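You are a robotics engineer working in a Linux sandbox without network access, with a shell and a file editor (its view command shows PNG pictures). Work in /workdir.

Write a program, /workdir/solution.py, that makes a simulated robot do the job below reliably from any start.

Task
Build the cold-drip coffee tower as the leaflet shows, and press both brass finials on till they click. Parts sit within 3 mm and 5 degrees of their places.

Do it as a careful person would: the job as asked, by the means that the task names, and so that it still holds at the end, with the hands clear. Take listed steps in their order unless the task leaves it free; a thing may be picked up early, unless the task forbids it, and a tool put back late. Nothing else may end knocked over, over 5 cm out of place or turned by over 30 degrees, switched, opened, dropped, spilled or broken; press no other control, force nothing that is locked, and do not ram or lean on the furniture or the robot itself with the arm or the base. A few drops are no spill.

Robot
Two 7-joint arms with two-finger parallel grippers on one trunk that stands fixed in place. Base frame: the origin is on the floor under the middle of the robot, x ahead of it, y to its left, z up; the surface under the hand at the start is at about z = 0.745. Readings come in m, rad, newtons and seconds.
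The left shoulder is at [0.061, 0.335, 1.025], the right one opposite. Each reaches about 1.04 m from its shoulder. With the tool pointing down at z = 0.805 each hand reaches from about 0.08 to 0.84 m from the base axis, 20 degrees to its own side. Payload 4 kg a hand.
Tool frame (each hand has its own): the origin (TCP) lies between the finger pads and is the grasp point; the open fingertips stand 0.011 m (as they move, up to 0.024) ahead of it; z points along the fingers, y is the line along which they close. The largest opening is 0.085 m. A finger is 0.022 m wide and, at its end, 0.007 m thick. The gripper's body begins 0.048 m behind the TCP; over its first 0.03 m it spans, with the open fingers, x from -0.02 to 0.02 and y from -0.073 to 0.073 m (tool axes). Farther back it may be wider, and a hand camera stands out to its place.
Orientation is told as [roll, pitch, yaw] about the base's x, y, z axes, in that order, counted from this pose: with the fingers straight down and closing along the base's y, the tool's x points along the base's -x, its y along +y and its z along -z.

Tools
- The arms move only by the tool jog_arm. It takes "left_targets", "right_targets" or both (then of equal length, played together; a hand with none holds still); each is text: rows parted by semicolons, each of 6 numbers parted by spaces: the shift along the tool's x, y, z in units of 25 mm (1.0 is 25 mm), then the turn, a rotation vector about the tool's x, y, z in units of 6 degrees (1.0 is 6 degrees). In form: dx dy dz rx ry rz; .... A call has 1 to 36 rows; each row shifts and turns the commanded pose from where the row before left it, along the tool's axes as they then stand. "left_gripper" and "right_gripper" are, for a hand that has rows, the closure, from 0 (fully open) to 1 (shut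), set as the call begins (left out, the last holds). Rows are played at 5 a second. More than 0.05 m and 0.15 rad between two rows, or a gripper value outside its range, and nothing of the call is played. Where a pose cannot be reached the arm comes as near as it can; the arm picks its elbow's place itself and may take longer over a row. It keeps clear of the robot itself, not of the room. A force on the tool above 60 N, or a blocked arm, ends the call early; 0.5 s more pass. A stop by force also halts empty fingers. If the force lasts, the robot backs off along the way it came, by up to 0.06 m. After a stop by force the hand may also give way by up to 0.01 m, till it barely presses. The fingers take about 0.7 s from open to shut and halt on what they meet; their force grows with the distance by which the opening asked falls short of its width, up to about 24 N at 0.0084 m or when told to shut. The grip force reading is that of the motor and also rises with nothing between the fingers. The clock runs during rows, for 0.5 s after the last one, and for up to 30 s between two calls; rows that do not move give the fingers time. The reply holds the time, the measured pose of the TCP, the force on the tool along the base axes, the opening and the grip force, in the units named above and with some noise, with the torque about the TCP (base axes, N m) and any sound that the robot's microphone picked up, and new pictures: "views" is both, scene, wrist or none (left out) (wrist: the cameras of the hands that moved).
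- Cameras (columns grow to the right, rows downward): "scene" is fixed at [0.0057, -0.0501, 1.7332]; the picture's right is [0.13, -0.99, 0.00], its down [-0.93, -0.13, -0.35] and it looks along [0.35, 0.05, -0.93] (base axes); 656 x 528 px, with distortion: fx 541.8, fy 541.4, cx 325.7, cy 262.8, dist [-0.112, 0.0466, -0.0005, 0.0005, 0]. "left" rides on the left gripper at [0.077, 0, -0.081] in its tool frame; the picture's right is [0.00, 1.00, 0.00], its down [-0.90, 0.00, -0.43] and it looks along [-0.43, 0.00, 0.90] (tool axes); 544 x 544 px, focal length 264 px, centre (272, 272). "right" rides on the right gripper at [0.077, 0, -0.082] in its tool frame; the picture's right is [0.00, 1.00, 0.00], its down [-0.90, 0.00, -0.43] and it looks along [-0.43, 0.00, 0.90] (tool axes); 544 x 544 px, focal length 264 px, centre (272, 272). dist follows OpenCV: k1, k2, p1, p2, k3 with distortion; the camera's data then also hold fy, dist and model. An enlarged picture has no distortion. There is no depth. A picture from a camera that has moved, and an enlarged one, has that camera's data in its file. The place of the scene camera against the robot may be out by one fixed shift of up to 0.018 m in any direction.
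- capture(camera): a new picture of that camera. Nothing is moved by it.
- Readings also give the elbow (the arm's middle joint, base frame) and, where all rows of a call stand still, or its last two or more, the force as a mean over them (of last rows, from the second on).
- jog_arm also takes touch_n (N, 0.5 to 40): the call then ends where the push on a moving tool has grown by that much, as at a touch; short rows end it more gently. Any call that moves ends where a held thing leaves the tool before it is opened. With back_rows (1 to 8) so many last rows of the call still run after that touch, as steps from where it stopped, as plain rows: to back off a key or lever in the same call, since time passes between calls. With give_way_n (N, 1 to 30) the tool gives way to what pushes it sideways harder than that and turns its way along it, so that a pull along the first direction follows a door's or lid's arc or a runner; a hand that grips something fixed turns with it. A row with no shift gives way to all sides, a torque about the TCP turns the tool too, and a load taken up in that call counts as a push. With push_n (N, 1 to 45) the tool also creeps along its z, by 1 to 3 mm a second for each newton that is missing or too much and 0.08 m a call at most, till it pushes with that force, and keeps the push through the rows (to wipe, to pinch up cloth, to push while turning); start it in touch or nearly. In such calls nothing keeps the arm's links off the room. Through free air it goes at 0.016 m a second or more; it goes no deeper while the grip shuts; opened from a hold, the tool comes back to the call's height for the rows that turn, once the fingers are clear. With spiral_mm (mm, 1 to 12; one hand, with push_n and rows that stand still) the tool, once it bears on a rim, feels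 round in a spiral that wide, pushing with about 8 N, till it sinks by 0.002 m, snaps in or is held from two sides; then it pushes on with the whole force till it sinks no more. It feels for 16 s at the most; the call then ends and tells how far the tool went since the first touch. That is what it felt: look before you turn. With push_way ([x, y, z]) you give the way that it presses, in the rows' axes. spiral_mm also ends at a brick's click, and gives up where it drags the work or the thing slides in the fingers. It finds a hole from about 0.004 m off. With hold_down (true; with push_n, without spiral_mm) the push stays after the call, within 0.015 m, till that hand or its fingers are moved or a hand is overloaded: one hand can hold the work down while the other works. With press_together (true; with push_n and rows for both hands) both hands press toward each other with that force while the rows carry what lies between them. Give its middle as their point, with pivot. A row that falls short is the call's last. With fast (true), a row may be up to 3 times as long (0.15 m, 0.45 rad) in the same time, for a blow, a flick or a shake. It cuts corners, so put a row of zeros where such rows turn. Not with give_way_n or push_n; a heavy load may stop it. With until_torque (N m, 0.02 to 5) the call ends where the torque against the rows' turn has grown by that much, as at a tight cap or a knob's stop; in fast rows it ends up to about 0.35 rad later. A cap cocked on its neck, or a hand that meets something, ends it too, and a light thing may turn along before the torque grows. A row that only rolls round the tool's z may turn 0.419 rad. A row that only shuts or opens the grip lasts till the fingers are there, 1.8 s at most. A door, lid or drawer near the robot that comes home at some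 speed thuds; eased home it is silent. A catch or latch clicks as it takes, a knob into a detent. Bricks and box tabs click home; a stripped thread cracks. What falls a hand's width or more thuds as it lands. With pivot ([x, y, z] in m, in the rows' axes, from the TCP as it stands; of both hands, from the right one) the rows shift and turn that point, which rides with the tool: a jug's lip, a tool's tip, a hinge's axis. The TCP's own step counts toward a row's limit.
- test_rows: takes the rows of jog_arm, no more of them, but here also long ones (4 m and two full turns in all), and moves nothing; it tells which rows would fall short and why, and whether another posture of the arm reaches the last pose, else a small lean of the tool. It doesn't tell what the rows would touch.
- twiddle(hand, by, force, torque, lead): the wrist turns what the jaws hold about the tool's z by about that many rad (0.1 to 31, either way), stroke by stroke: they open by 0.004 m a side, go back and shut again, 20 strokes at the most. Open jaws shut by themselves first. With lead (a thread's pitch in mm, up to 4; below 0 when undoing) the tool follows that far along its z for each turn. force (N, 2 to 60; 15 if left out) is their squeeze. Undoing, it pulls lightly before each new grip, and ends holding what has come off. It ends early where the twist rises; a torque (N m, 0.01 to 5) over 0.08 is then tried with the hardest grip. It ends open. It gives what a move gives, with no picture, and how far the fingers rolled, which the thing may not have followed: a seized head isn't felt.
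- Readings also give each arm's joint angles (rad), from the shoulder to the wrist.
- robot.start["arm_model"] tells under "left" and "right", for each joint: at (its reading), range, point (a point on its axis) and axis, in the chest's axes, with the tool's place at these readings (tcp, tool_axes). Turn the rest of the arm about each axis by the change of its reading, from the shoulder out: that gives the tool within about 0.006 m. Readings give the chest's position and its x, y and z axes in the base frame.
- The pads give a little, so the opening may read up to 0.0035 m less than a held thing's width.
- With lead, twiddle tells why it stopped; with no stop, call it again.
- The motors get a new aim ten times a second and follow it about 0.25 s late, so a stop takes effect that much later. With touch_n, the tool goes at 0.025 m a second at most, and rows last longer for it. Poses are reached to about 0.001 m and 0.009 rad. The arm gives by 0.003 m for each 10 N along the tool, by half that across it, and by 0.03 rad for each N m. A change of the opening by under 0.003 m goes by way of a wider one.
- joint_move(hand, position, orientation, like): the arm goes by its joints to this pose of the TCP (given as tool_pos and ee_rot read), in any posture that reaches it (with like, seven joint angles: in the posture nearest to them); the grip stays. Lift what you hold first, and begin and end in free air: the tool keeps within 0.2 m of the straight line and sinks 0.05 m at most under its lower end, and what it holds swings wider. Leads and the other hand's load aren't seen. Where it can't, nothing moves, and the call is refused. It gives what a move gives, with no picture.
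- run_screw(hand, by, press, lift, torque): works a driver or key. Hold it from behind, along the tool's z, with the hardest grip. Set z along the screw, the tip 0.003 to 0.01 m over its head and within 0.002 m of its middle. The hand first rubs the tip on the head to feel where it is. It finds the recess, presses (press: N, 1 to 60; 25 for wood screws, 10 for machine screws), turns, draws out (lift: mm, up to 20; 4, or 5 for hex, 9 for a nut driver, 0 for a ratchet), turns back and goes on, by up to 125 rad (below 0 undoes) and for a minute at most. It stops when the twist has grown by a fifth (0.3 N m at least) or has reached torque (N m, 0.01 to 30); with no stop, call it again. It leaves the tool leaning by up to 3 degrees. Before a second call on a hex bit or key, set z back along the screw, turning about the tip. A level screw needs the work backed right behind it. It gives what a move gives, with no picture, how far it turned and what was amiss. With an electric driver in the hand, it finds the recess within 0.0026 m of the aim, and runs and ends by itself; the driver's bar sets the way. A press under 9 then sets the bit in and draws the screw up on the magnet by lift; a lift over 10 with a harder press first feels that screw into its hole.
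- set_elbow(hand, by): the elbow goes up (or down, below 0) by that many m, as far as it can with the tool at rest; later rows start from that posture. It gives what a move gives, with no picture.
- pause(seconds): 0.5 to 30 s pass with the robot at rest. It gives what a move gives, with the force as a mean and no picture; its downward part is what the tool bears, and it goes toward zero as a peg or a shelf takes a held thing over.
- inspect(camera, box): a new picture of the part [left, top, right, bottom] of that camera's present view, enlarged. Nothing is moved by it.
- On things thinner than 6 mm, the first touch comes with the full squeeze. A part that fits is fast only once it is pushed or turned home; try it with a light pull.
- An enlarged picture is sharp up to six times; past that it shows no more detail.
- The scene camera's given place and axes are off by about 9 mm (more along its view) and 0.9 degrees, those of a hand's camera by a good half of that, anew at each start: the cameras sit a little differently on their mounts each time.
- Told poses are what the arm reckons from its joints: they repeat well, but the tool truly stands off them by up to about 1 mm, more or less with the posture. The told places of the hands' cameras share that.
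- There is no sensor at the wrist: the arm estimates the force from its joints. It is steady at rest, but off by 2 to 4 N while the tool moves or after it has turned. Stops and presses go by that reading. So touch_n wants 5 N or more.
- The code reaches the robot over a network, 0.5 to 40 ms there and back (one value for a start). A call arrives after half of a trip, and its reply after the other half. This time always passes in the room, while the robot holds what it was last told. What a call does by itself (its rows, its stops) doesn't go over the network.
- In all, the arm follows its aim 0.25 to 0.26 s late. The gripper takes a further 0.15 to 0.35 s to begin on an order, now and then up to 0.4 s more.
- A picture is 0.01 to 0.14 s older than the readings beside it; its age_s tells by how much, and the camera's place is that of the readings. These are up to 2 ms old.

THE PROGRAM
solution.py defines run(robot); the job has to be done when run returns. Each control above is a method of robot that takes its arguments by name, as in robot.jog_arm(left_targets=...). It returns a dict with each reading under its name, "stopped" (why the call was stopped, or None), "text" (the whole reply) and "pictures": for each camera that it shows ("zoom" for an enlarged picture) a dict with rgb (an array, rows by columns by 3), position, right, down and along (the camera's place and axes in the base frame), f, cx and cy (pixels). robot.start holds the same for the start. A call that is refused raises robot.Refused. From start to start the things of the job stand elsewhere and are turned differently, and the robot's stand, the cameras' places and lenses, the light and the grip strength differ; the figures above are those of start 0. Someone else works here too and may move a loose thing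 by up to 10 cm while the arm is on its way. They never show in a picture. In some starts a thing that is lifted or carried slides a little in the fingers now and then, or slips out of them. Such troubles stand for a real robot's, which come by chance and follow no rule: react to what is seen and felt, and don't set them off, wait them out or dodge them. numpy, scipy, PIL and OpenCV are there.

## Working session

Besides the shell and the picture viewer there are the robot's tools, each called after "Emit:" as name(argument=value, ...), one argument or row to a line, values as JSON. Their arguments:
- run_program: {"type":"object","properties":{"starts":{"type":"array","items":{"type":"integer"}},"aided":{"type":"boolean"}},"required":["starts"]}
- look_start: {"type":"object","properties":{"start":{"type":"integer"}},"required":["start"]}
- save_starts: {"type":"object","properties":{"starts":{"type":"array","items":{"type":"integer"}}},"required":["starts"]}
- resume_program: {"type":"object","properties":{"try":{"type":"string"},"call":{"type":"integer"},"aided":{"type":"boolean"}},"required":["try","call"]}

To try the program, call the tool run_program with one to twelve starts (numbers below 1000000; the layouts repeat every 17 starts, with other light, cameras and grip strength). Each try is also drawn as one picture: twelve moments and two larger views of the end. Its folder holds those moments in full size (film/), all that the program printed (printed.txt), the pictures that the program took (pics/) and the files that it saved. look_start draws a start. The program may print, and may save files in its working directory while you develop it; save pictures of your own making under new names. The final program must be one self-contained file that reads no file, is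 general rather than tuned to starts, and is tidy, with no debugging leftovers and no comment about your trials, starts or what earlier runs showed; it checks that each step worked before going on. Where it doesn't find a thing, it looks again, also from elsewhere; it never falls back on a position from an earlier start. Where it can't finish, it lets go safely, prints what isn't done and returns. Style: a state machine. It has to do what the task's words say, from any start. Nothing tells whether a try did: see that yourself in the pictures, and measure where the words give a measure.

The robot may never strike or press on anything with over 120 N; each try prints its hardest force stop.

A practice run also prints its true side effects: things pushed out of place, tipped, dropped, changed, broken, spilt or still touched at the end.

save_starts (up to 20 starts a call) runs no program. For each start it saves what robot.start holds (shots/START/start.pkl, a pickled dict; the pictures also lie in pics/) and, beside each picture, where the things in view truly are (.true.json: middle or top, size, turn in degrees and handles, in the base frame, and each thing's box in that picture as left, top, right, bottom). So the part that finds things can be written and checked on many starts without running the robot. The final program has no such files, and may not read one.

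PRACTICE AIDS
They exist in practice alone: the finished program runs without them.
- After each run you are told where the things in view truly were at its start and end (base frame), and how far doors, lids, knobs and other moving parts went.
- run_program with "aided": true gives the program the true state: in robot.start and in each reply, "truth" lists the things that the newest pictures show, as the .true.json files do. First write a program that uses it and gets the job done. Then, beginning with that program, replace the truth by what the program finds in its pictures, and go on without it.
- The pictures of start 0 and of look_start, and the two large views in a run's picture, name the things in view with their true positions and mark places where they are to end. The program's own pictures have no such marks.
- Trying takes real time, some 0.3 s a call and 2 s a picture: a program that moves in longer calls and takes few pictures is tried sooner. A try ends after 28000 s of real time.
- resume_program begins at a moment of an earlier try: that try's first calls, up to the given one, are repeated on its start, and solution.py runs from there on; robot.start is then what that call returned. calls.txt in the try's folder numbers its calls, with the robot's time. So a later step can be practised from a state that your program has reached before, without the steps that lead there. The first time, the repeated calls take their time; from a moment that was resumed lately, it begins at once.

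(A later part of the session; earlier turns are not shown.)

View /tmp/m.png

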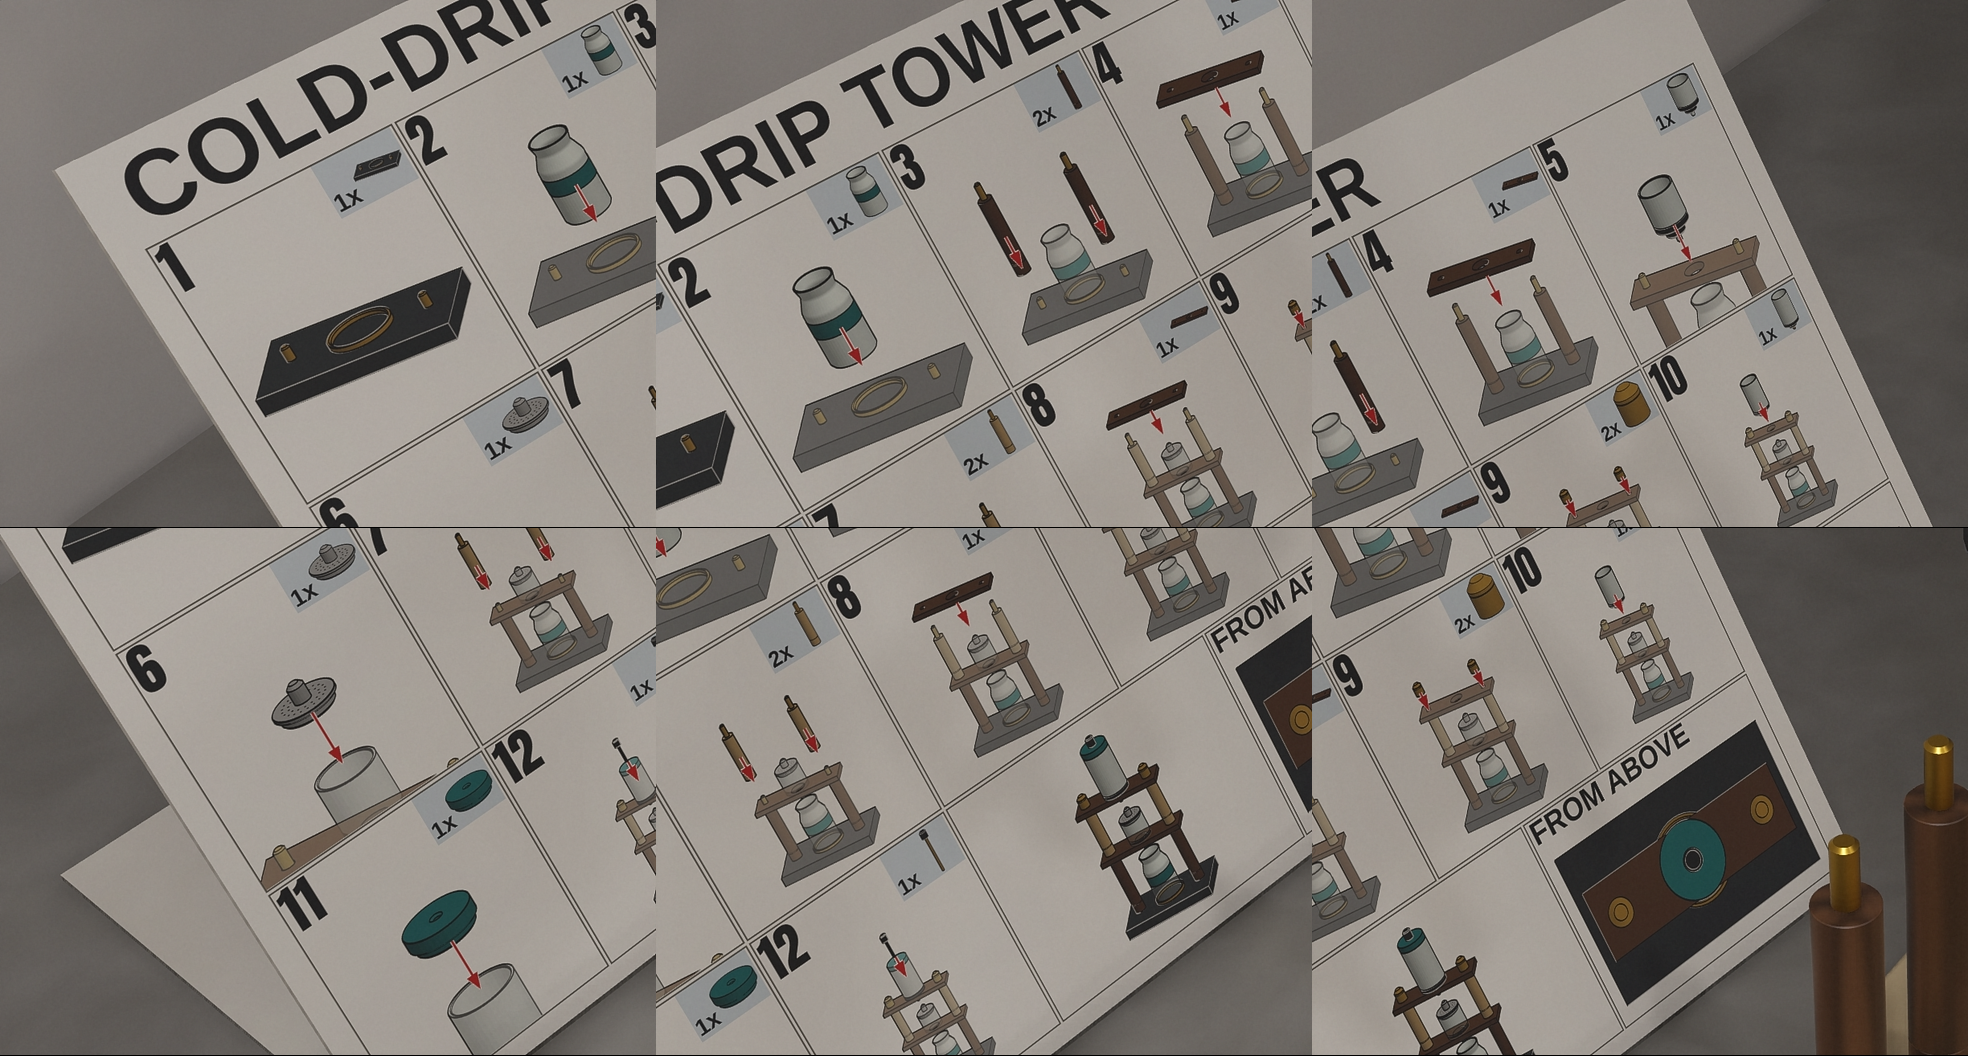

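View /workdir/runs/002_start12/film.png

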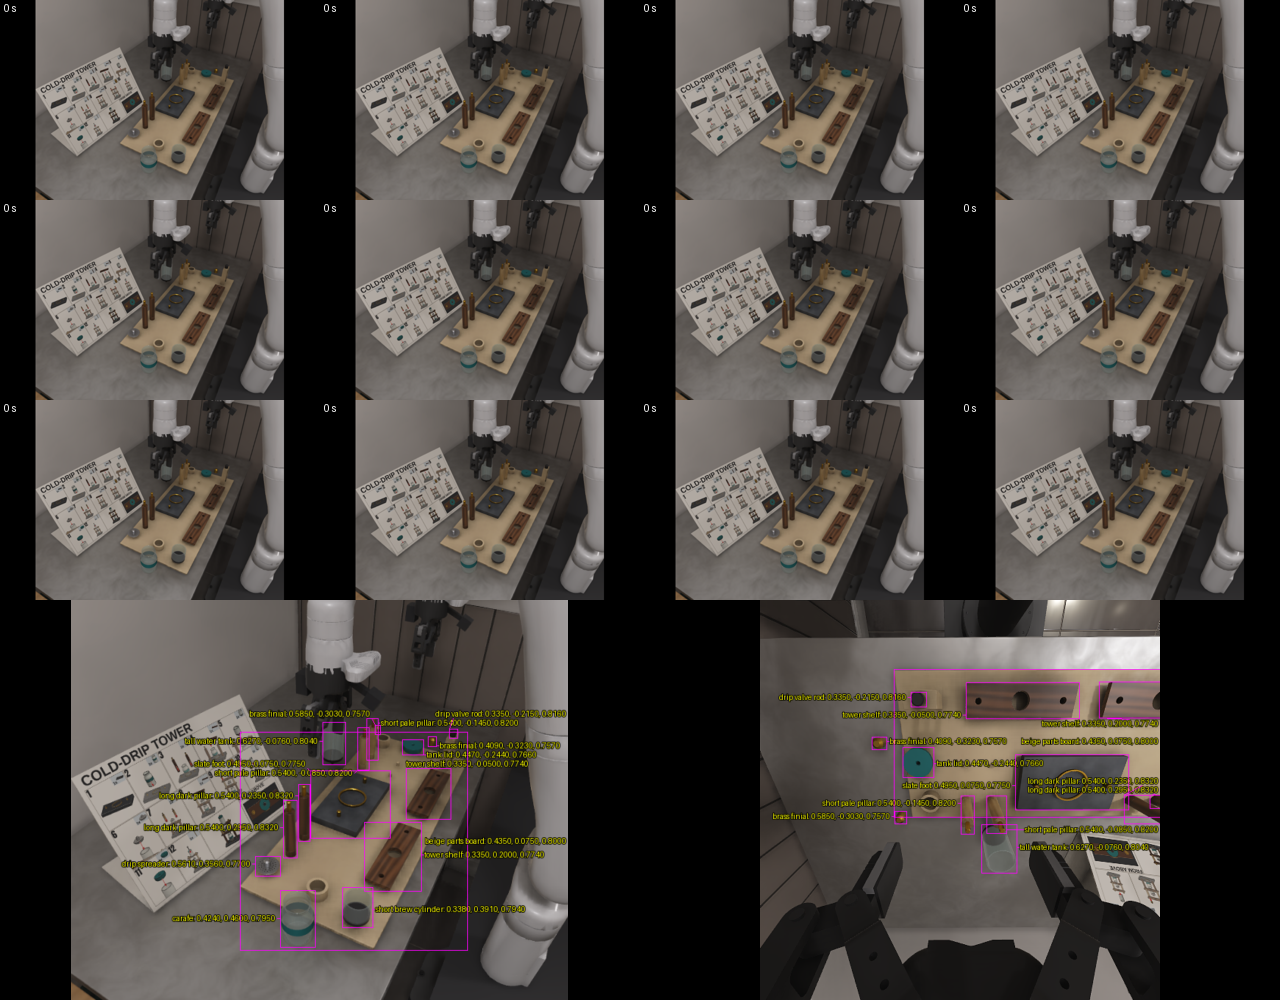

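```bash
cd /workdir && cat > solution.py <<'E'
def run(robot):
    for t in robot.start['truth']:
        pass
    import json
    print(robot.start['truth'] if isinstance(robot.start['truth'],dict) else robot.start['truth'][:2])
    import numpy as np, cv2
    c=robot.start['pictures']['scene']
    def proj(p):
        d=np.array(p)-c['position']; v=np.array([d@c['right'],d@c['down'],d@c['along']])
        uv,_=cv2.projectPoints(v[None],np.zeros(3),np.zeros(3),np.array([[c['f'],0,c['cx']],[0,c['fy'],c['cy']],[0,0,1]]),c['dist'])
        return uv.ravel(), v[2]
    for t in robot.start['truth']:
        if 'board' in t['name'] or 'leaflet' in t['name']: continue
        (u,v),z=proj(t['centre'])
        h=max(max(t['size'])*0.62,0.04)*c['f']/z
        try:
            r=robot.inspect(camera='scene',box=[int(max(0,u-h*1.24)),int(max(0,v-h)),int(min(656,u+h*1.24)),int(min(528,v+h))])
            print(t['name'],t['centre'],r['text'][:80])
        except Exception as e: print(t['name'],e)
E
```

```text
(no output)
```

Emit:
run_program(
  starts=[7,9],
  aided=true,
)

```text
start 7: the program ran to its end; ended at 1 s after 15 calls; force stops 0; side effects: none; picture: runs/003_start7/film.png
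truly, at the start (base frame, m): carafe middle [0.472, 0.263, 0.807], turned 38.0 degrees; long dark pillar middle [0.49, 0.145, 0.832], turned -90.0 degrees; short pale pillar middle [0.49, -0.235, 0.82], turned -90.0 degrees; tower shelf middle [0.285, 0.05, 0.774], turned -90.0 degrees; long dark pillar middle [0.49, 0.085, 0.832], turned -90.0 degrees; short pale pillar middle [0.49, -0.295, 0.82], turned -90.0 degrees; tower shelf middle [0.285, -0.2, 0.774], turned -90.0 degrees; short brew cylinder middle [0.316, 0.269, 0.794], turned 59.0 degrees; drip spreader middle [0.409, 0.14, 0.77], turned -112.0 degrees; tall water tank middle [0.575, -0.367, 0.804], turned 146.0 degrees; tank lid middle [0.401, -0.457, 0.754], turned -19.0 degrees; drip valve rod middle [0.285, -0.365, 0.816], turned -90.0 degrees; brass finial middle [0.369, -0.339, 0.769], turned 46.0 degrees; brass finial middle [0.3, -0.469, 0.757], turned 154.0 degrees; slate foot middle [0.445, -0.075, 0.775], turned -90.0 degrees; drip tower leaflet middle [0.694, 0.179, 0.878], turned -102.0 degrees
truly, at the end (base frame, m): carafe middle [0.472, 0.263, 0.807], turned 38.0 degrees; long dark pillar middle [0.49, 0.145, 0.832], turned -90.0 degrees; short pale pillar middle [0.49, -0.235, 0.82], turned -90.0 degrees; tower shelf middle [0.285, 0.05, 0.774], turned -90.0 degrees; long dark pillar middle [0.49, 0.085, 0.832], turned -90.0 degrees; short pale pillar middle [0.49, -0.295, 0.82], turned -90.0 degrees; tower shelf middle [0.285, -0.2, 0.774], turned -90.0 degrees; short brew cylinder middle [0.316, 0.269, 0.794], turned 59.0 degrees; drip spreader middle [0.409, 0.14, 0.77], turned -112.0 degrees; tall water tank middle [0.575, -0.367, 0.804], turned 146.0 degrees; tank lid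 middle [0.401, -0.457, 0.754], turned -19.0 degrees; drip valve rod middle [0.285, -0.365, 0.816], turned -90.0 degrees; brass finial middle [0.369, -0.339, 0.769], turned 46.0 degrees; brass finial middle [0.3, -0.469, 0.757], turned 154.0 degrees; slate foot middle [0.445, -0.075, 0.775], turned -90.0 degrees; drip tower leaflet middle [0.694, 0.179, 0.878], turned -102.0 degrees
[{'name': 'carafe', 'centre': [0.472, 0.263, 0.807], 'size': [0.06, 0.06, 0.101], 'yaw': 38.0, 'tilt': 0, 'foot_top_z': [0.757, 0.858]}, {'name': 'long dark pillar', 'centre': [0.49, 0.145, 0.832], 'size': [0.024, 0.024, 0.151], 'yaw': -90.0, 'tilt': 0, 'foot_top_z': [0.757, 0.908]}]
carafe [0.472, 0.263, 0.807] 5.09 times; it has an f, cx and cy of its own
long dark pillar [0.49, 0.145, 0.832] 3.96 times; it has an f, cx and cy of its own
short pale pillar [0.49, -0.235, 0.82] 7.09 times; it has an f, cx and cy of its own
tower shelf [0.285, 0.05, 0.774] 3.54 times; it has an f, cx and cy of its own
long dark pillar [0.49, 0.085, 0.832] 4.26 times; it has an f, cx and cy of its own
short pale pillar [0.49, -0.295, 0.82] 7.41 times; it has an f, cx and cy of its own
tower shelf [0.285, -0.2, 0.774] 4.51 times; it has an f, cx and cy of its own
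short brew cylinder [0.316, 0.269, 0.794] 6.96 times; it has an f, cx and cy of its own
drip spreader [0.409, 0.14, 0.77] 9.65 times; it has an f, cx and cy of its own
tall water tank [0.575, -0.367, 0.804] 8.30 times; it has an f, cx and cy of its own
tank lid [0.401, -0.457, 0.754] 14.90 times; it has an f, cx and cy of its own
drip valve rod [0.285, -0.365, 0.816] 8.75 times; it has an f, cx and cy of its own
brass finial [0.369, -0.339, 0.769] 14.90 times; it has an f, cx and cy of its own
brass finial [0.3, -0.469, 0.757] 14.90 times; it has an f, cx and cy of its own
slate foot [0.445, -0.075, 0.775] 3.71 times; it has an f, cx and cy of its own

start 9: the program ran to its end; ended at 1 s after 15 calls; force stops 0; side effects: none; picture: runs/003_start9/film.png
truly, at the start (base frame, m): carafe middle [0.437, 0.078, 0.807], turned 8.0 degrees; long dark pillar middle [0.54, 0.145, 0.832], turned -90.0 degrees; short pale pillar middle [0.54, -0.235, 0.82], turned -90.0 degrees; tower shelf middle [0.335, 0.05, 0.774], turned -90.0 degrees; long dark pillar middle [0.54, 0.085, 0.832], turned -90.0 degrees; short pale pillar middle [0.54, -0.295, 0.82], turned -90.0 degrees; tower shelf middle [0.335, -0.2, 0.774], turned -90.0 degrees; short brew cylinder middle [0.522, 0.291, 0.782], turned -108.0 degrees; drip spreader middle [0.335, 0.231, 0.77], turned 77.0 degrees; tall water tank middle [0.677, -0.439, 0.774], turned 67.0 degrees; tank lid middle [0.468, -0.411, 0.766], turned 77.0 degrees; drip valve rod middle [0.335, -0.365, 0.816], turned -90.0 degrees; brass finial middle [0.266, -0.26, 0.756], turned 92.0 degrees; brass finial middle [0.457, -0.216, 0.769], turned 73.0 degrees; drip tower leaflet middle [0.732, 0.183, 0.878],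 turned -99.0 degrees; slate foot middle [0.495, -0.075, 0.775], turned -90.0 degrees
truly, at the end (base frame, m): carafe middle [0.437, 0.078, 0.807], turned 8.0 degrees; long dark pillar middle [0.54, 0.145, 0.832], turned -90.0 degrees; short pale pillar middle [0.54, -0.235, 0.82], turned -90.0 degrees; tower shelf middle [0.335, 0.05, 0.774], turned -90.0 degrees; long dark pillar middle [0.54, 0.085, 0.832], turned -90.0 degrees; short pale pillar middle [0.54, -0.295, 0.82], turned -90.0 degrees; tower shelf middle [0.335, -0.2, 0.774], turned -90.0 degrees; short brew cylinder middle [0.522, 0.291, 0.782], turned -108.0 degrees; drip spreader middle [0.335, 0.231, 0.77], turned 77.0 degrees; tall water tank middle [0.677, -0.439, 0.774], turned 67.0 degrees; tank lid middle [0.468, -0.411, 0.766], turned 77.0 degrees; drip valve rod middle [0.335, -0.365, 0.816], turned -90.0 degrees; brass finial middle [0.266, -0.26, 0.756], turned 92.0 degrees; brass finial middle [0.457, -0.216, 0.769], turned 73.0 degrees; drip tower leaflet middle [0.732, 0.183, 0.878], turned -99.0 degrees; slate foot middle [0.495, -0.075, 0.775], turned -90.0 degrees
[{'name': 'carafe', 'centre': [0.437, 0.078, 0.807], 'size': [0.06, 0.06, 0.101], 'yaw': 8.0, 'tilt': 0, 'foot_top_z': [0.757, 0.858]}, {'name': 'long dark pillar', 'centre': [0.54, 0.145, 0.832], 'size': [0.024, 0.024, 0.151], 'yaw': -90.0, 'tilt': 0, 'foot_top_z': [0.757, 0.908]}]
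carafe [0.437, 0.078, 0.807] 6.07 times; it has an f, cx and cy of its own
long dark pillar [0.54, 0.145, 0.832] 3.96 times; it has an f, cx and cy of its own
short pale pillar [0.54, -0.235, 0.82] 6.47 times; it has an f, cx and cy of its own
tower shelf [0.335, 0.05, 0.774] 3.10 times; it has an f, cx and cy of its own
long dark pillar [0.54, 0.085, 0.832] 4.19 times; it has an f, cx and cy of its own
short pale pillar [0.54, -0.295, 0.82] 6.72 times; it has an f, cx and cy of its own
tower shelf [0.335, -0.2, 0.774] 3.80 times; it has an f, cx and cy of its own
short brew cylinder [0.522, 0.291, 0.782] 7.00 times; it has an f, cx and cy of its own
drip spreader [0.335, 0.231, 0.77] 7.81 times; it has an f, cx and cy of its own
tall water tank [0.677, -0.439, 0.774] 8.19 times; it has an f, cx and cy of its own
tank lid [0.468, -0.411, 0.766] 13.76 times; it has an f, cx and cy of its own
drip valve rod [0.335, -0.365, 0.816] 7.15 times; it has an f, cx and cy of its own
brass finial [0.266, -0.26, 0.756] 11.70 times; it has an f, cx and cy of its own
brass finial [0.457, -0.216, 0.769] 12.19 times; it has an f, cx and cy of its own
slate foot [0.495, -0.075, 0.775] 3.44 times; it has an f, cx and cy of its own
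```

```bash
cd /workdir && cat > mont.py <<'E'
import sys
from PIL import Image, ImageDraw
def mont(fs,out,cols=3,w=656,h=528,label=True):
    rows=(len(fs)+cols-1)//cols
    W=Image.new('RGB',(w*cols,h*rows))
    for j,f in enumerate(fs):
        im=Image.open(f).convert('RGB') if isinstance(f,str) else Image.fromarray(f)
        s=min(w/im.width,h/im.height); im=im.resize((int(im.width*s),int(im.height*s)),Image.LANCZOS)
        if label and isinstance(f,str): ImageDraw.Draw(im).text((3,3),f.split('/')[-1],fill=(255,255,0))
        W.paste(im,((j%cols)*w,(j//cols)*h))
    W.save(out)
if __name__=='__main__':
    cols,w,h=map(int,sys.argv[1:4]); mont(sys.argv[4:],'/tmp/m.png',cols,w,h)
E
A=runs/003_start7/pics; B=runs/003_start9/pics; python3 mont.py 3 520 420 $A/001_zoom.png $A/002_zoom.png $A/004_zoom.png $A/008_zoom.png $A/009_zoom.png $A/010_zoom.png $A/012_zoom.png $B/012_zoom.png $B/010_zoom.png $B/013_zoom.png $B/011_zoom.png $A/015_zoom.png
```

```text
(no output)
```

View /tmp/m.png

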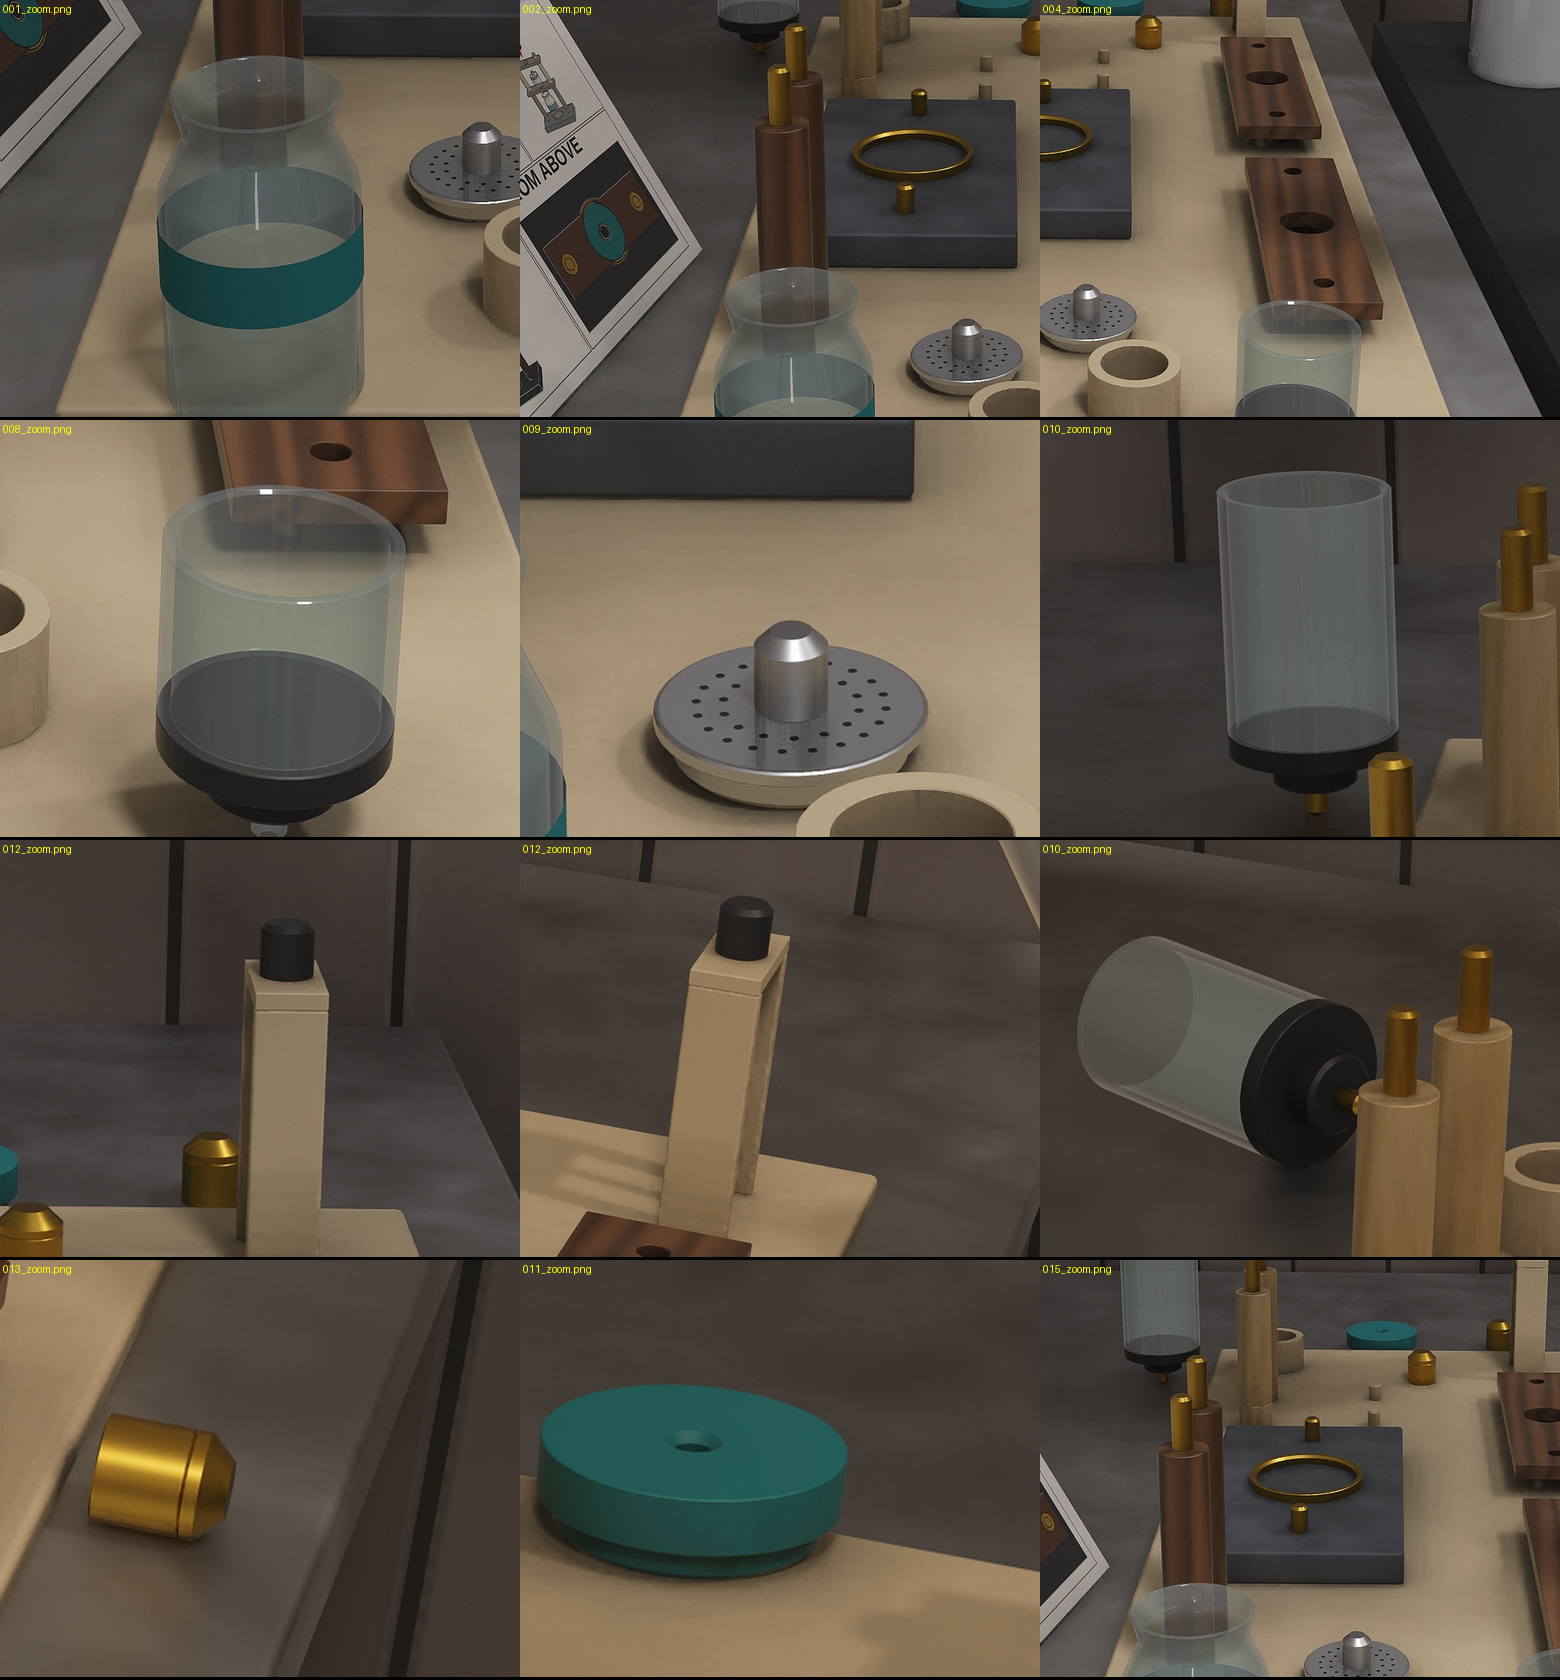

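```bash
mkdir -p /workdir/exp && cd /workdir && cat > exp/base0.py <<'E'
import numpy as np, cv2, pickle, time
from scipy.spatial.transform import Rotation as Rot
R0=np.diag([-1.,1.,-1.])
def rot_of(rpy): return Rot.from_euler('xyz',rpy).as_matrix()@R0
def rpy_of(R): return Rot.from_matrix(R@R0).as_euler('xyz')
def pose(r,h): return np.array(r[h+'_tool_pos']),rot_of(r[h+'_ee_rot'])
def toolR(az,tilt,flip):
    az,tilt=np.radians(az),np.radians(tilt)
    z=np.array([np.sin(tilt)*np.cos(az),np.sin(tilt)*np.sin(az),-np.cos(tilt)])
    y=np.array([-np.sin(az),np.cos(az),0.])*(-1 if flip else 1)
    return np.stack([np.cross(y,z),y,z],1)
def rows_to(p0,Ra,p1,Rb,step=0.04,turn=0.13):
    w=Rot.from_matrix(Ra.T@Rb).as_rotvec()
    n=max(1,int(np.ceil(max(np.linalg.norm(p1-p0)/step,np.linalg.norm(w)/turn))))
    out=[];R=Ra
    for i in range(n):
        out.append(np.r_[R.T@(p1-p0)/n/0.025,w/n/np.radians(6)]); R=R@Rot.from_rotvec(w/n).as_matrix()
    return out
def txt(rows): return '; '.join(' '.join('%.4f'%v for v in r) for r in rows)
class B:
    def __init__(s,robot): s.robot=robot; s.r=robot.start
    def go(s,h,p,R=None,step=0.04,turn=0.13,still=0,grip=None,**kw):
        p0,Ra=pose(s.r,h); R=Ra if R is None else R
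        rows=rows_to(p0,Ra,np.array(p,float),R,step,turn)+[np.zeros(6)]*still
        if grip is not None: kw[h+'_gripper']=grip
        for i in range(0,len(rows),36):
            s.r=s.robot.jog_arm(**{h+'_targets':txt(rows[i:i+36])},**kw)
            if s.r['stopped']: break
        p1,R1=pose(s.r,h)
        print(h,'t=%.1f'%s.r['time_s'],'err mm',np.round((p1-p)*1000,1),'rot mrad',np.round(Rot.from_matrix(R1@R.T).as_rotvec()*1000,1),'F',s.r[h+'_ft_force'],'op',s.r[h+'_opening'],'q',s.r[h+'_joint angles'],s.r['stopped'] or '')
        return s.r
E
cat exp/base0.py - > solution.py <<'E'
def run(robot):
    b=B(robot)
    t=time.time()
    r=b.go('left',[0.40,0.15,1.05]); print(r['text']); print(r.keys())
    for k in range(3):
        r=robot.jog_arm(left_targets='0 0 0 0 0 0'); print(r['left_tool_pos'],r['left_ee_rot'],r['left_joint angles'])
    b.r=r
    print(robot.test_rows(left_targets='-20 0 0 0 0 0'))
    print(robot.test_rows(left_targets='-2 0 0 0 0 0')['text'])
    r=robot.joint_move(hand='left',position=[0.40,0.15,1.05],orientation=list(rpy_of(toolR(0,0,True))),like=[0.15,0.3,-0.43,1.47,0.13,1.4,-0.6]); print(r['text']); b.r=r
    b.go('left',[0.40,0.15,1.05],toolR(0,45,True))
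    b.go('left',[0.40,0.15,1.05],toolR(-45,45,True))
    b.go('left',[0.40,0.15,1.05],toolR(-90,60,True))
    b.go('left',[0.40,0.15,1.05],toolR(0,0,True))
    r=robot.inspect(camera='scene',box=[180,0,420,200])
    b.go('left',[0.40,0.15,1.05],toolR(-90,0,True))
    r=robot.inspect(camera='scene',box=[180,0,420,200])
    pickle.dump(r['pictures'],open('open.pkl','wb'))
    r=robot.inspect(camera='left',box=[0,0,544,544]); print(r['text'],r.keys(),{k:(v if k!='rgb' else v.shape) for k,v in r['pictures']['zoom'].items()})
    for g in [0.2,0.4,0.6,0.8,1.0]:
        b.go('left',[0.40,0.15,1.05],toolR(-90,0,True),grip=g,still=3)
    r=robot.inspect(camera='scene',box=[180,0,420,200])
    r=robot.inspect(camera='left',box=[100,200,444,400]); print(r['text'],{k:(v if k!='rgb' else v.shape) for k,v in r['pictures']['zoom'].items()})
    print(time.time()-t)
E
```

```text
(no output)
```

Emit:
run_program(
  starts=[7],
)

```text
start 7: the program ran to its end; ended at 33 s after 22 calls; force stops 0; side effects: none; picture: runs/004_start7/film.png
truly, at the start (base frame, m): carafe middle [0.472, 0.263, 0.807], turned 38.0 degrees; long dark pillar middle [0.49, 0.145, 0.832], turned -90.0 degrees; short pale pillar middle [0.49, -0.235, 0.82], turned -90.0 degrees; tower shelf middle [0.285, 0.05, 0.774], turned -90.0 degrees; long dark pillar middle [0.49, 0.085, 0.832], turned -90.0 degrees; short pale pillar middle [0.49, -0.295, 0.82], turned -90.0 degrees; tower shelf middle [0.285, -0.2, 0.774], turned -90.0 degrees; short brew cylinder middle [0.316, 0.269, 0.794], turned 59.0 degrees; drip spreader middle [0.409, 0.14, 0.77], turned -112.0 degrees; tall water tank middle [0.575, -0.367, 0.804], turned 146.0 degrees; tank lid middle [0.401, -0.457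, 0.754], turned -19.0 degrees; drip valve rod middle [0.285, -0.365, 0.816], turned -90.0 degrees; brass finial middle [0.369, -0.339, 0.769], turned 46.0 degrees; brass finial middle [0.3, -0.469, 0.757], turned 154.0 degrees; slate foot middle [0.445, -0.075, 0.775], turned -90.0 degrees; drip tower leaflet middle [0.694, 0.179, 0.878], turned -102.0 degrees
truly, at the end (base frame, m): carafe middle [0.472, 0.263, 0.807], turned 38.0 degrees; long dark pillar middle [0.49, 0.145, 0.832], turned -90.0 degrees; short pale pillar middle [0.49, -0.235, 0.82], turned -90.0 degrees; tower shelf middle [0.285, 0.05, 0.774], turned -90.0 degrees; long dark pillar middle [0.49, 0.085, 0.832], turned -90.0 degrees; short pale pillar middle [0.49, -0.295, 0.82], turned -90.0 degrees; tower shelf middle [0.285, -0.2, 0.774], turned -90.0 degrees; short brew cylinder middle [0.316, 0.269, 0.794], turned 59.0 degrees; drip spreader middle [0.409, 0.14, 0.77], turned -112.0 degrees; tall water tank middle [0.575, -0.367, 0.804], turned 146.0 degrees; tank lid middle [0.401, -0.457, 0.754], turned -19.0 degrees; drip valve rod middle [0.285, -0.365, 0.816], turned -90.0 degrees; brass finial middle [0.369, -0.339, 0.769], turned 46.0 degrees; brass finial middle [0.3, -0.469, 0.757], turned 154.0 degrees; slate foot middle [0.445, -0.075, 0.775], turned -90.0 degrees; drip tower leaflet middle [0.694, 0.179, 0.878], turned -102.0 degrees
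2, -0.002, 0.0]
right_ft_force: [-1.7, 0.8, -0.8]
right_wrist_torque: [-0.18, -0.25, -0.04]
right_opening: 0.0852
right_grip_force: 0.1
right_joint angles: [0.635, 0.637, 1.307, 1.525, -0.618, 1.454, -2.445]
right_elbow: [0.2711, -0.1868, 1.3601]
chest position: [0.0001, 0.0002, 1.0248]
chest axes: [[1.0, 0.0, 0.0], [0.0, 1.0, 0.0], [0.0, 0.0, 1.0]]
left t=15.3 err mm [-0.5 -0.6  0.1] rot mrad [ 1.4 -1.6 -2.2] F [0.7, 3.5, -0.6] op 0.0852 q [0.023, -0.138, -0.827, 2.244, 0.881, 0.63, -1.508] 
left t=17.7 err mm [-0.1  0.5 -0.3] rot mrad [ 2.3 -1.7  4.6] F [0.4, 1.0, -0.1] op 0.0852 q [1.436, -0.436, 0.904, 2.351, 0.339, 0.318, 0.059] 
left t=19.7 err mm [ 0.4  0.2 -0.1] rot mrad [ 0.2  5.5 -2.3] F [-0.2, 1.7, -1.2] op 0.0852 q [2.019, -1.26, 1.243, 2.063, 0.48, 0.84, 0.773] 
left t=23.3 err mm [1.1 0.1 0.2] rot mrad [ 0.  -2.   1.6] F [0.4, 2.3, -1.8] op 0.0852 q [2.721, -0.332, 1.991, 1.656, 0.309, 1.356, -0.778] 
left t=26.4 err mm [-1.1  0.1 -0.1] rot mrad [ 0.   0.  -4.8] F [1.8, 0.3, 2.3] op 0.0852 q [2.623, -0.606, 1.541, 1.662, 0.607, 1.513, 0.449] 
1.00 times; it has an f, cx and cy of its own dict_keys(['stopped', 'text', '1.00 times; it has an f, cx and cy of its own', 'pictures']) {'position': array([0.3981, 0.0737, 1.1311]), 'right': array([-1.0e+00,  5.7e-03,  7.0e-04]), 'down': array([0.0055, 0.9024, 0.4308]), 'along': array([ 0.0019,  0.4308, -0.9025]), 'f': 264.1, 'cx': 272.0, 'cy': 272.0, 'age_s': 0.023, 'rgb': (544, 544, 3)}
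left t=27.9 err mm [-0.3  0.6  0.1] rot mrad [2.  0.  3.2] F [2.0, 1.4, 1.8] op 0.0684 q [2.625, -0.604, 1.548, 1.658, 0.606, 1.513, 0.443] 
left t=29.2 err mm [ 0.8 -0.6  0.3] rot mrad [ 2.  -0.  -4.8] F [1.6, 1.0, 1.5] op 0.0512 q [2.63, -0.607, 1.548, 1.655, 0.609, 1.515, 0.45] 
left t=30.6 err mm [-0.1  0.3  0.1] rot mrad [-7.  -0.   3.2] F [1.3, 2.1, -0.1] op 0.0345 q [2.615, -0.606, 1.539, 1.662, 0.604, 1.506, 0.447] 
left t=31.9 err mm [ 0.  -0.3 -0.3] rot mrad [2.  0.  3.2] F [1.7, 2.5, -1.6] op 0.0172 q [2.627, -0.604, 1.548, 1.658, 0.606, 1.513, 0.443] 
left t=33.2 err mm [ 0.  -0.3 -0.4] rot mrad [ 2.  -0.  -4.8] F [1.2, 2.7, -1.1] op 0.0 q [2.627, -0.607, 1.546, 1.658, 0.607, 1.513, 0.449] 
1.58 times; it has an f, cx and cy of its own {'position': array([0.3992, 0.073 , 1.1308]), 'right': array([-1.0e+00,  5.7e-03,  6.0e-04]), 'down': array([0.0053, 0.9022, 0.4314]), 'along': array([ 0.0019,  0.4314, -0.9022]), 'f': 417.7, 'cx': 272.0, 'cy': 227.7, 'age_s': 0.044, 'rgb': (544, 544, 3)}
17.693878889083862
```

```bash
cd /workdir && head -c 3800 runs/004_start7/printed.txt | grep -v "^right_\|^chest" | cut -c1-700; ls runs/004_start7 runs/004_start7/pics; A=runs/004_start7/pics; python3 mont.py 3 600 500 $(ls $A/*zoom.png)
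```

```text
left t=1.2 err mm [ 0.1 -0.4  0.1] rot mrad [-4. -2. -0.] F [-0.3, -1.8, 1.2] op 0.0852 q [0.101, 0.223, -0.48, 1.621, 0.106, 1.319, 2.545] 
time_s: 1.2
left_tool_pos: [0.4001, 0.1496, 1.0501]
left_ee_rot: [-0.002, -0.003, 0.0]
left_ft_force: [-0.3, -1.8, 1.2]
left_wrist_torque: [0.28, 0.05, -0.03]
left_opening: 0.0852
left_grip_force: 0.1
left_joint angles: [0.101, 0.223, -0.48, 1.621, 0.106, 1.319, 2.545]
left_elbow: [0.1499, 0.3269, 1.4361]
left joints allow a turn about the tool's z of: [0.524, -5.76]
dict_keys(['stopped', 'text', 'time_s', 'left_tool_pos', 'left_ee_rot', 'left_ft_force', 'left_wrist_torque', 'left_opening', 'left_grip_force', 'left_joint angles', 'left_elbow', 'right_tool_pos', 'right_ee_rot', 'right_ft_force', 'right_wrist_torque', 'right_opening', 'right_grip_force', 'right_joint angles', 'right_elbow', "left joints allow a turn about the tool's z of", 'chest position', 'chest axes', 'pictures'])
[0.4003, 0.1495, 1.05] [0.002, 0.0, 0.0] [0.103, 0.227, -0.48, 1.616, 0.108, 1.325, 2.543]
[0.4004, 0.1495, 1.0499] [0.002, 0.0, 0.0] [0.103, 0.227, -0.48, 1.616, 0.108, 1.325, 2.543]
[0.4004, 0.1495, 1.05] [0.002, 0.0, 0.0] [0.103, 0.227, -0.48, 1.616, 0.108, 1.325, 2.543]
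{'stopped': None, 'text': 'left hand would fall short: row 1 (row 1: the arm is stretched; short by 0.212 m and 0.0 rad; no clear posture reaches the last pose from here)', 'left hand would fall short': 'row 1 (row 1: the arm is stretched; short by 0.212 m and 0.0 rad; no clear posture reaches the last pose from here)', 'pictures': {}}
every row is in reach
time_s: 13.2
left_tool_pos: [0.4001, 0.1499, 1.0501]
left_ee_rot: [0.003, 0.0, -3.14]
left_ft_force: [0.4, 2.7, 0.7]
left_wrist_torque: [-0.22, -0.07, 0.08]
left_opening: 0.0852
left_grip_force: 0.1
left_joint angles: [0.131, 0.22, -0.438, 1.62, 0.093, 1.321, -0.585]
left_elbow: [0.149, 0.3241, 1.436]
left t=15.3 err mm [-0.5 -0.6  0.1] rot mrad [ 1.4 -1.6 -2.2] F [0.7, 3.5, -0.6] op 0.0852 q [0.023, -0.138, -0.827, 2.244, 0.881, 0.63, -1.508] 
left t=17.7 err mm [-0.1  0.5 -0.3] rot mrad [ 2.3 -1.7  4.6] F [0.4, 1.0, -0.1] op 0.0852 q [1.436, -0.436, 0.904, 2.351, 0.339, 0.318, 0.059] 
left t=19.7 err mm [ 0.4  0.2 -0.1] rot mrad [ 0.2  5.5 -2.3] F [-0.2, 1.7, -1.2] op 0.0852 q [2.019, -1.26, 1.243, 2.063, 0.48, 0.84, 0.773] 
left t=23.3 err mm [1.1 0.1 0.2] rot mrad [ 0.  -2.   1.6] F [0.4, 2.3, -1.8] op 0.0852 q [2.721, -0.332, 1.991, 1.656, 0.309, 1.356, -0.778] 
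left t=26.4 err mm [-1.1  0.1 -0.1] rot mrad [ 0.   0.  -4.8] F [1.8, 0.3, 2.3] op 0.0852 q [2.623, -0.606, 1.541, 1.662, 0.607, 1.513, 0.449] 
1.00 times; it has an f, cx and cy of its own dict_keys(['stopped', 'text', '1.00 times; it has an f, cx and cy of its own', 'pictures']) {'position': array([0.3981, 0.0737, 1.1311]), 'right': array([-1.0e+00,  5.7e-03,  7.0e-04]), 'down': array([0.0055, 0.9024, 0.4308]), 'along': array([ 0.0019,  0.4308, -0.9025]), 'f': 264.1, 'cx': 272.0, 'cy': 272.0, 'age_s': 0.023, 'rgb': (544, 544
runs/004_start7:
calls.txt
film
film.png
open.pkl
pics
printed.txt
solution.py

runs/004_start7/pics:
000_left.json
000_left.png
000_right.json
000_right.png
000_scene.json
000_scene.png
014_zoom.json
014_zoom.png
017_zoom.json
017_zoom.png
018_zoom.json
018_zoom.png
025_zoom.json
025_zoom.png
026_zoom.json
026_zoom.png
```

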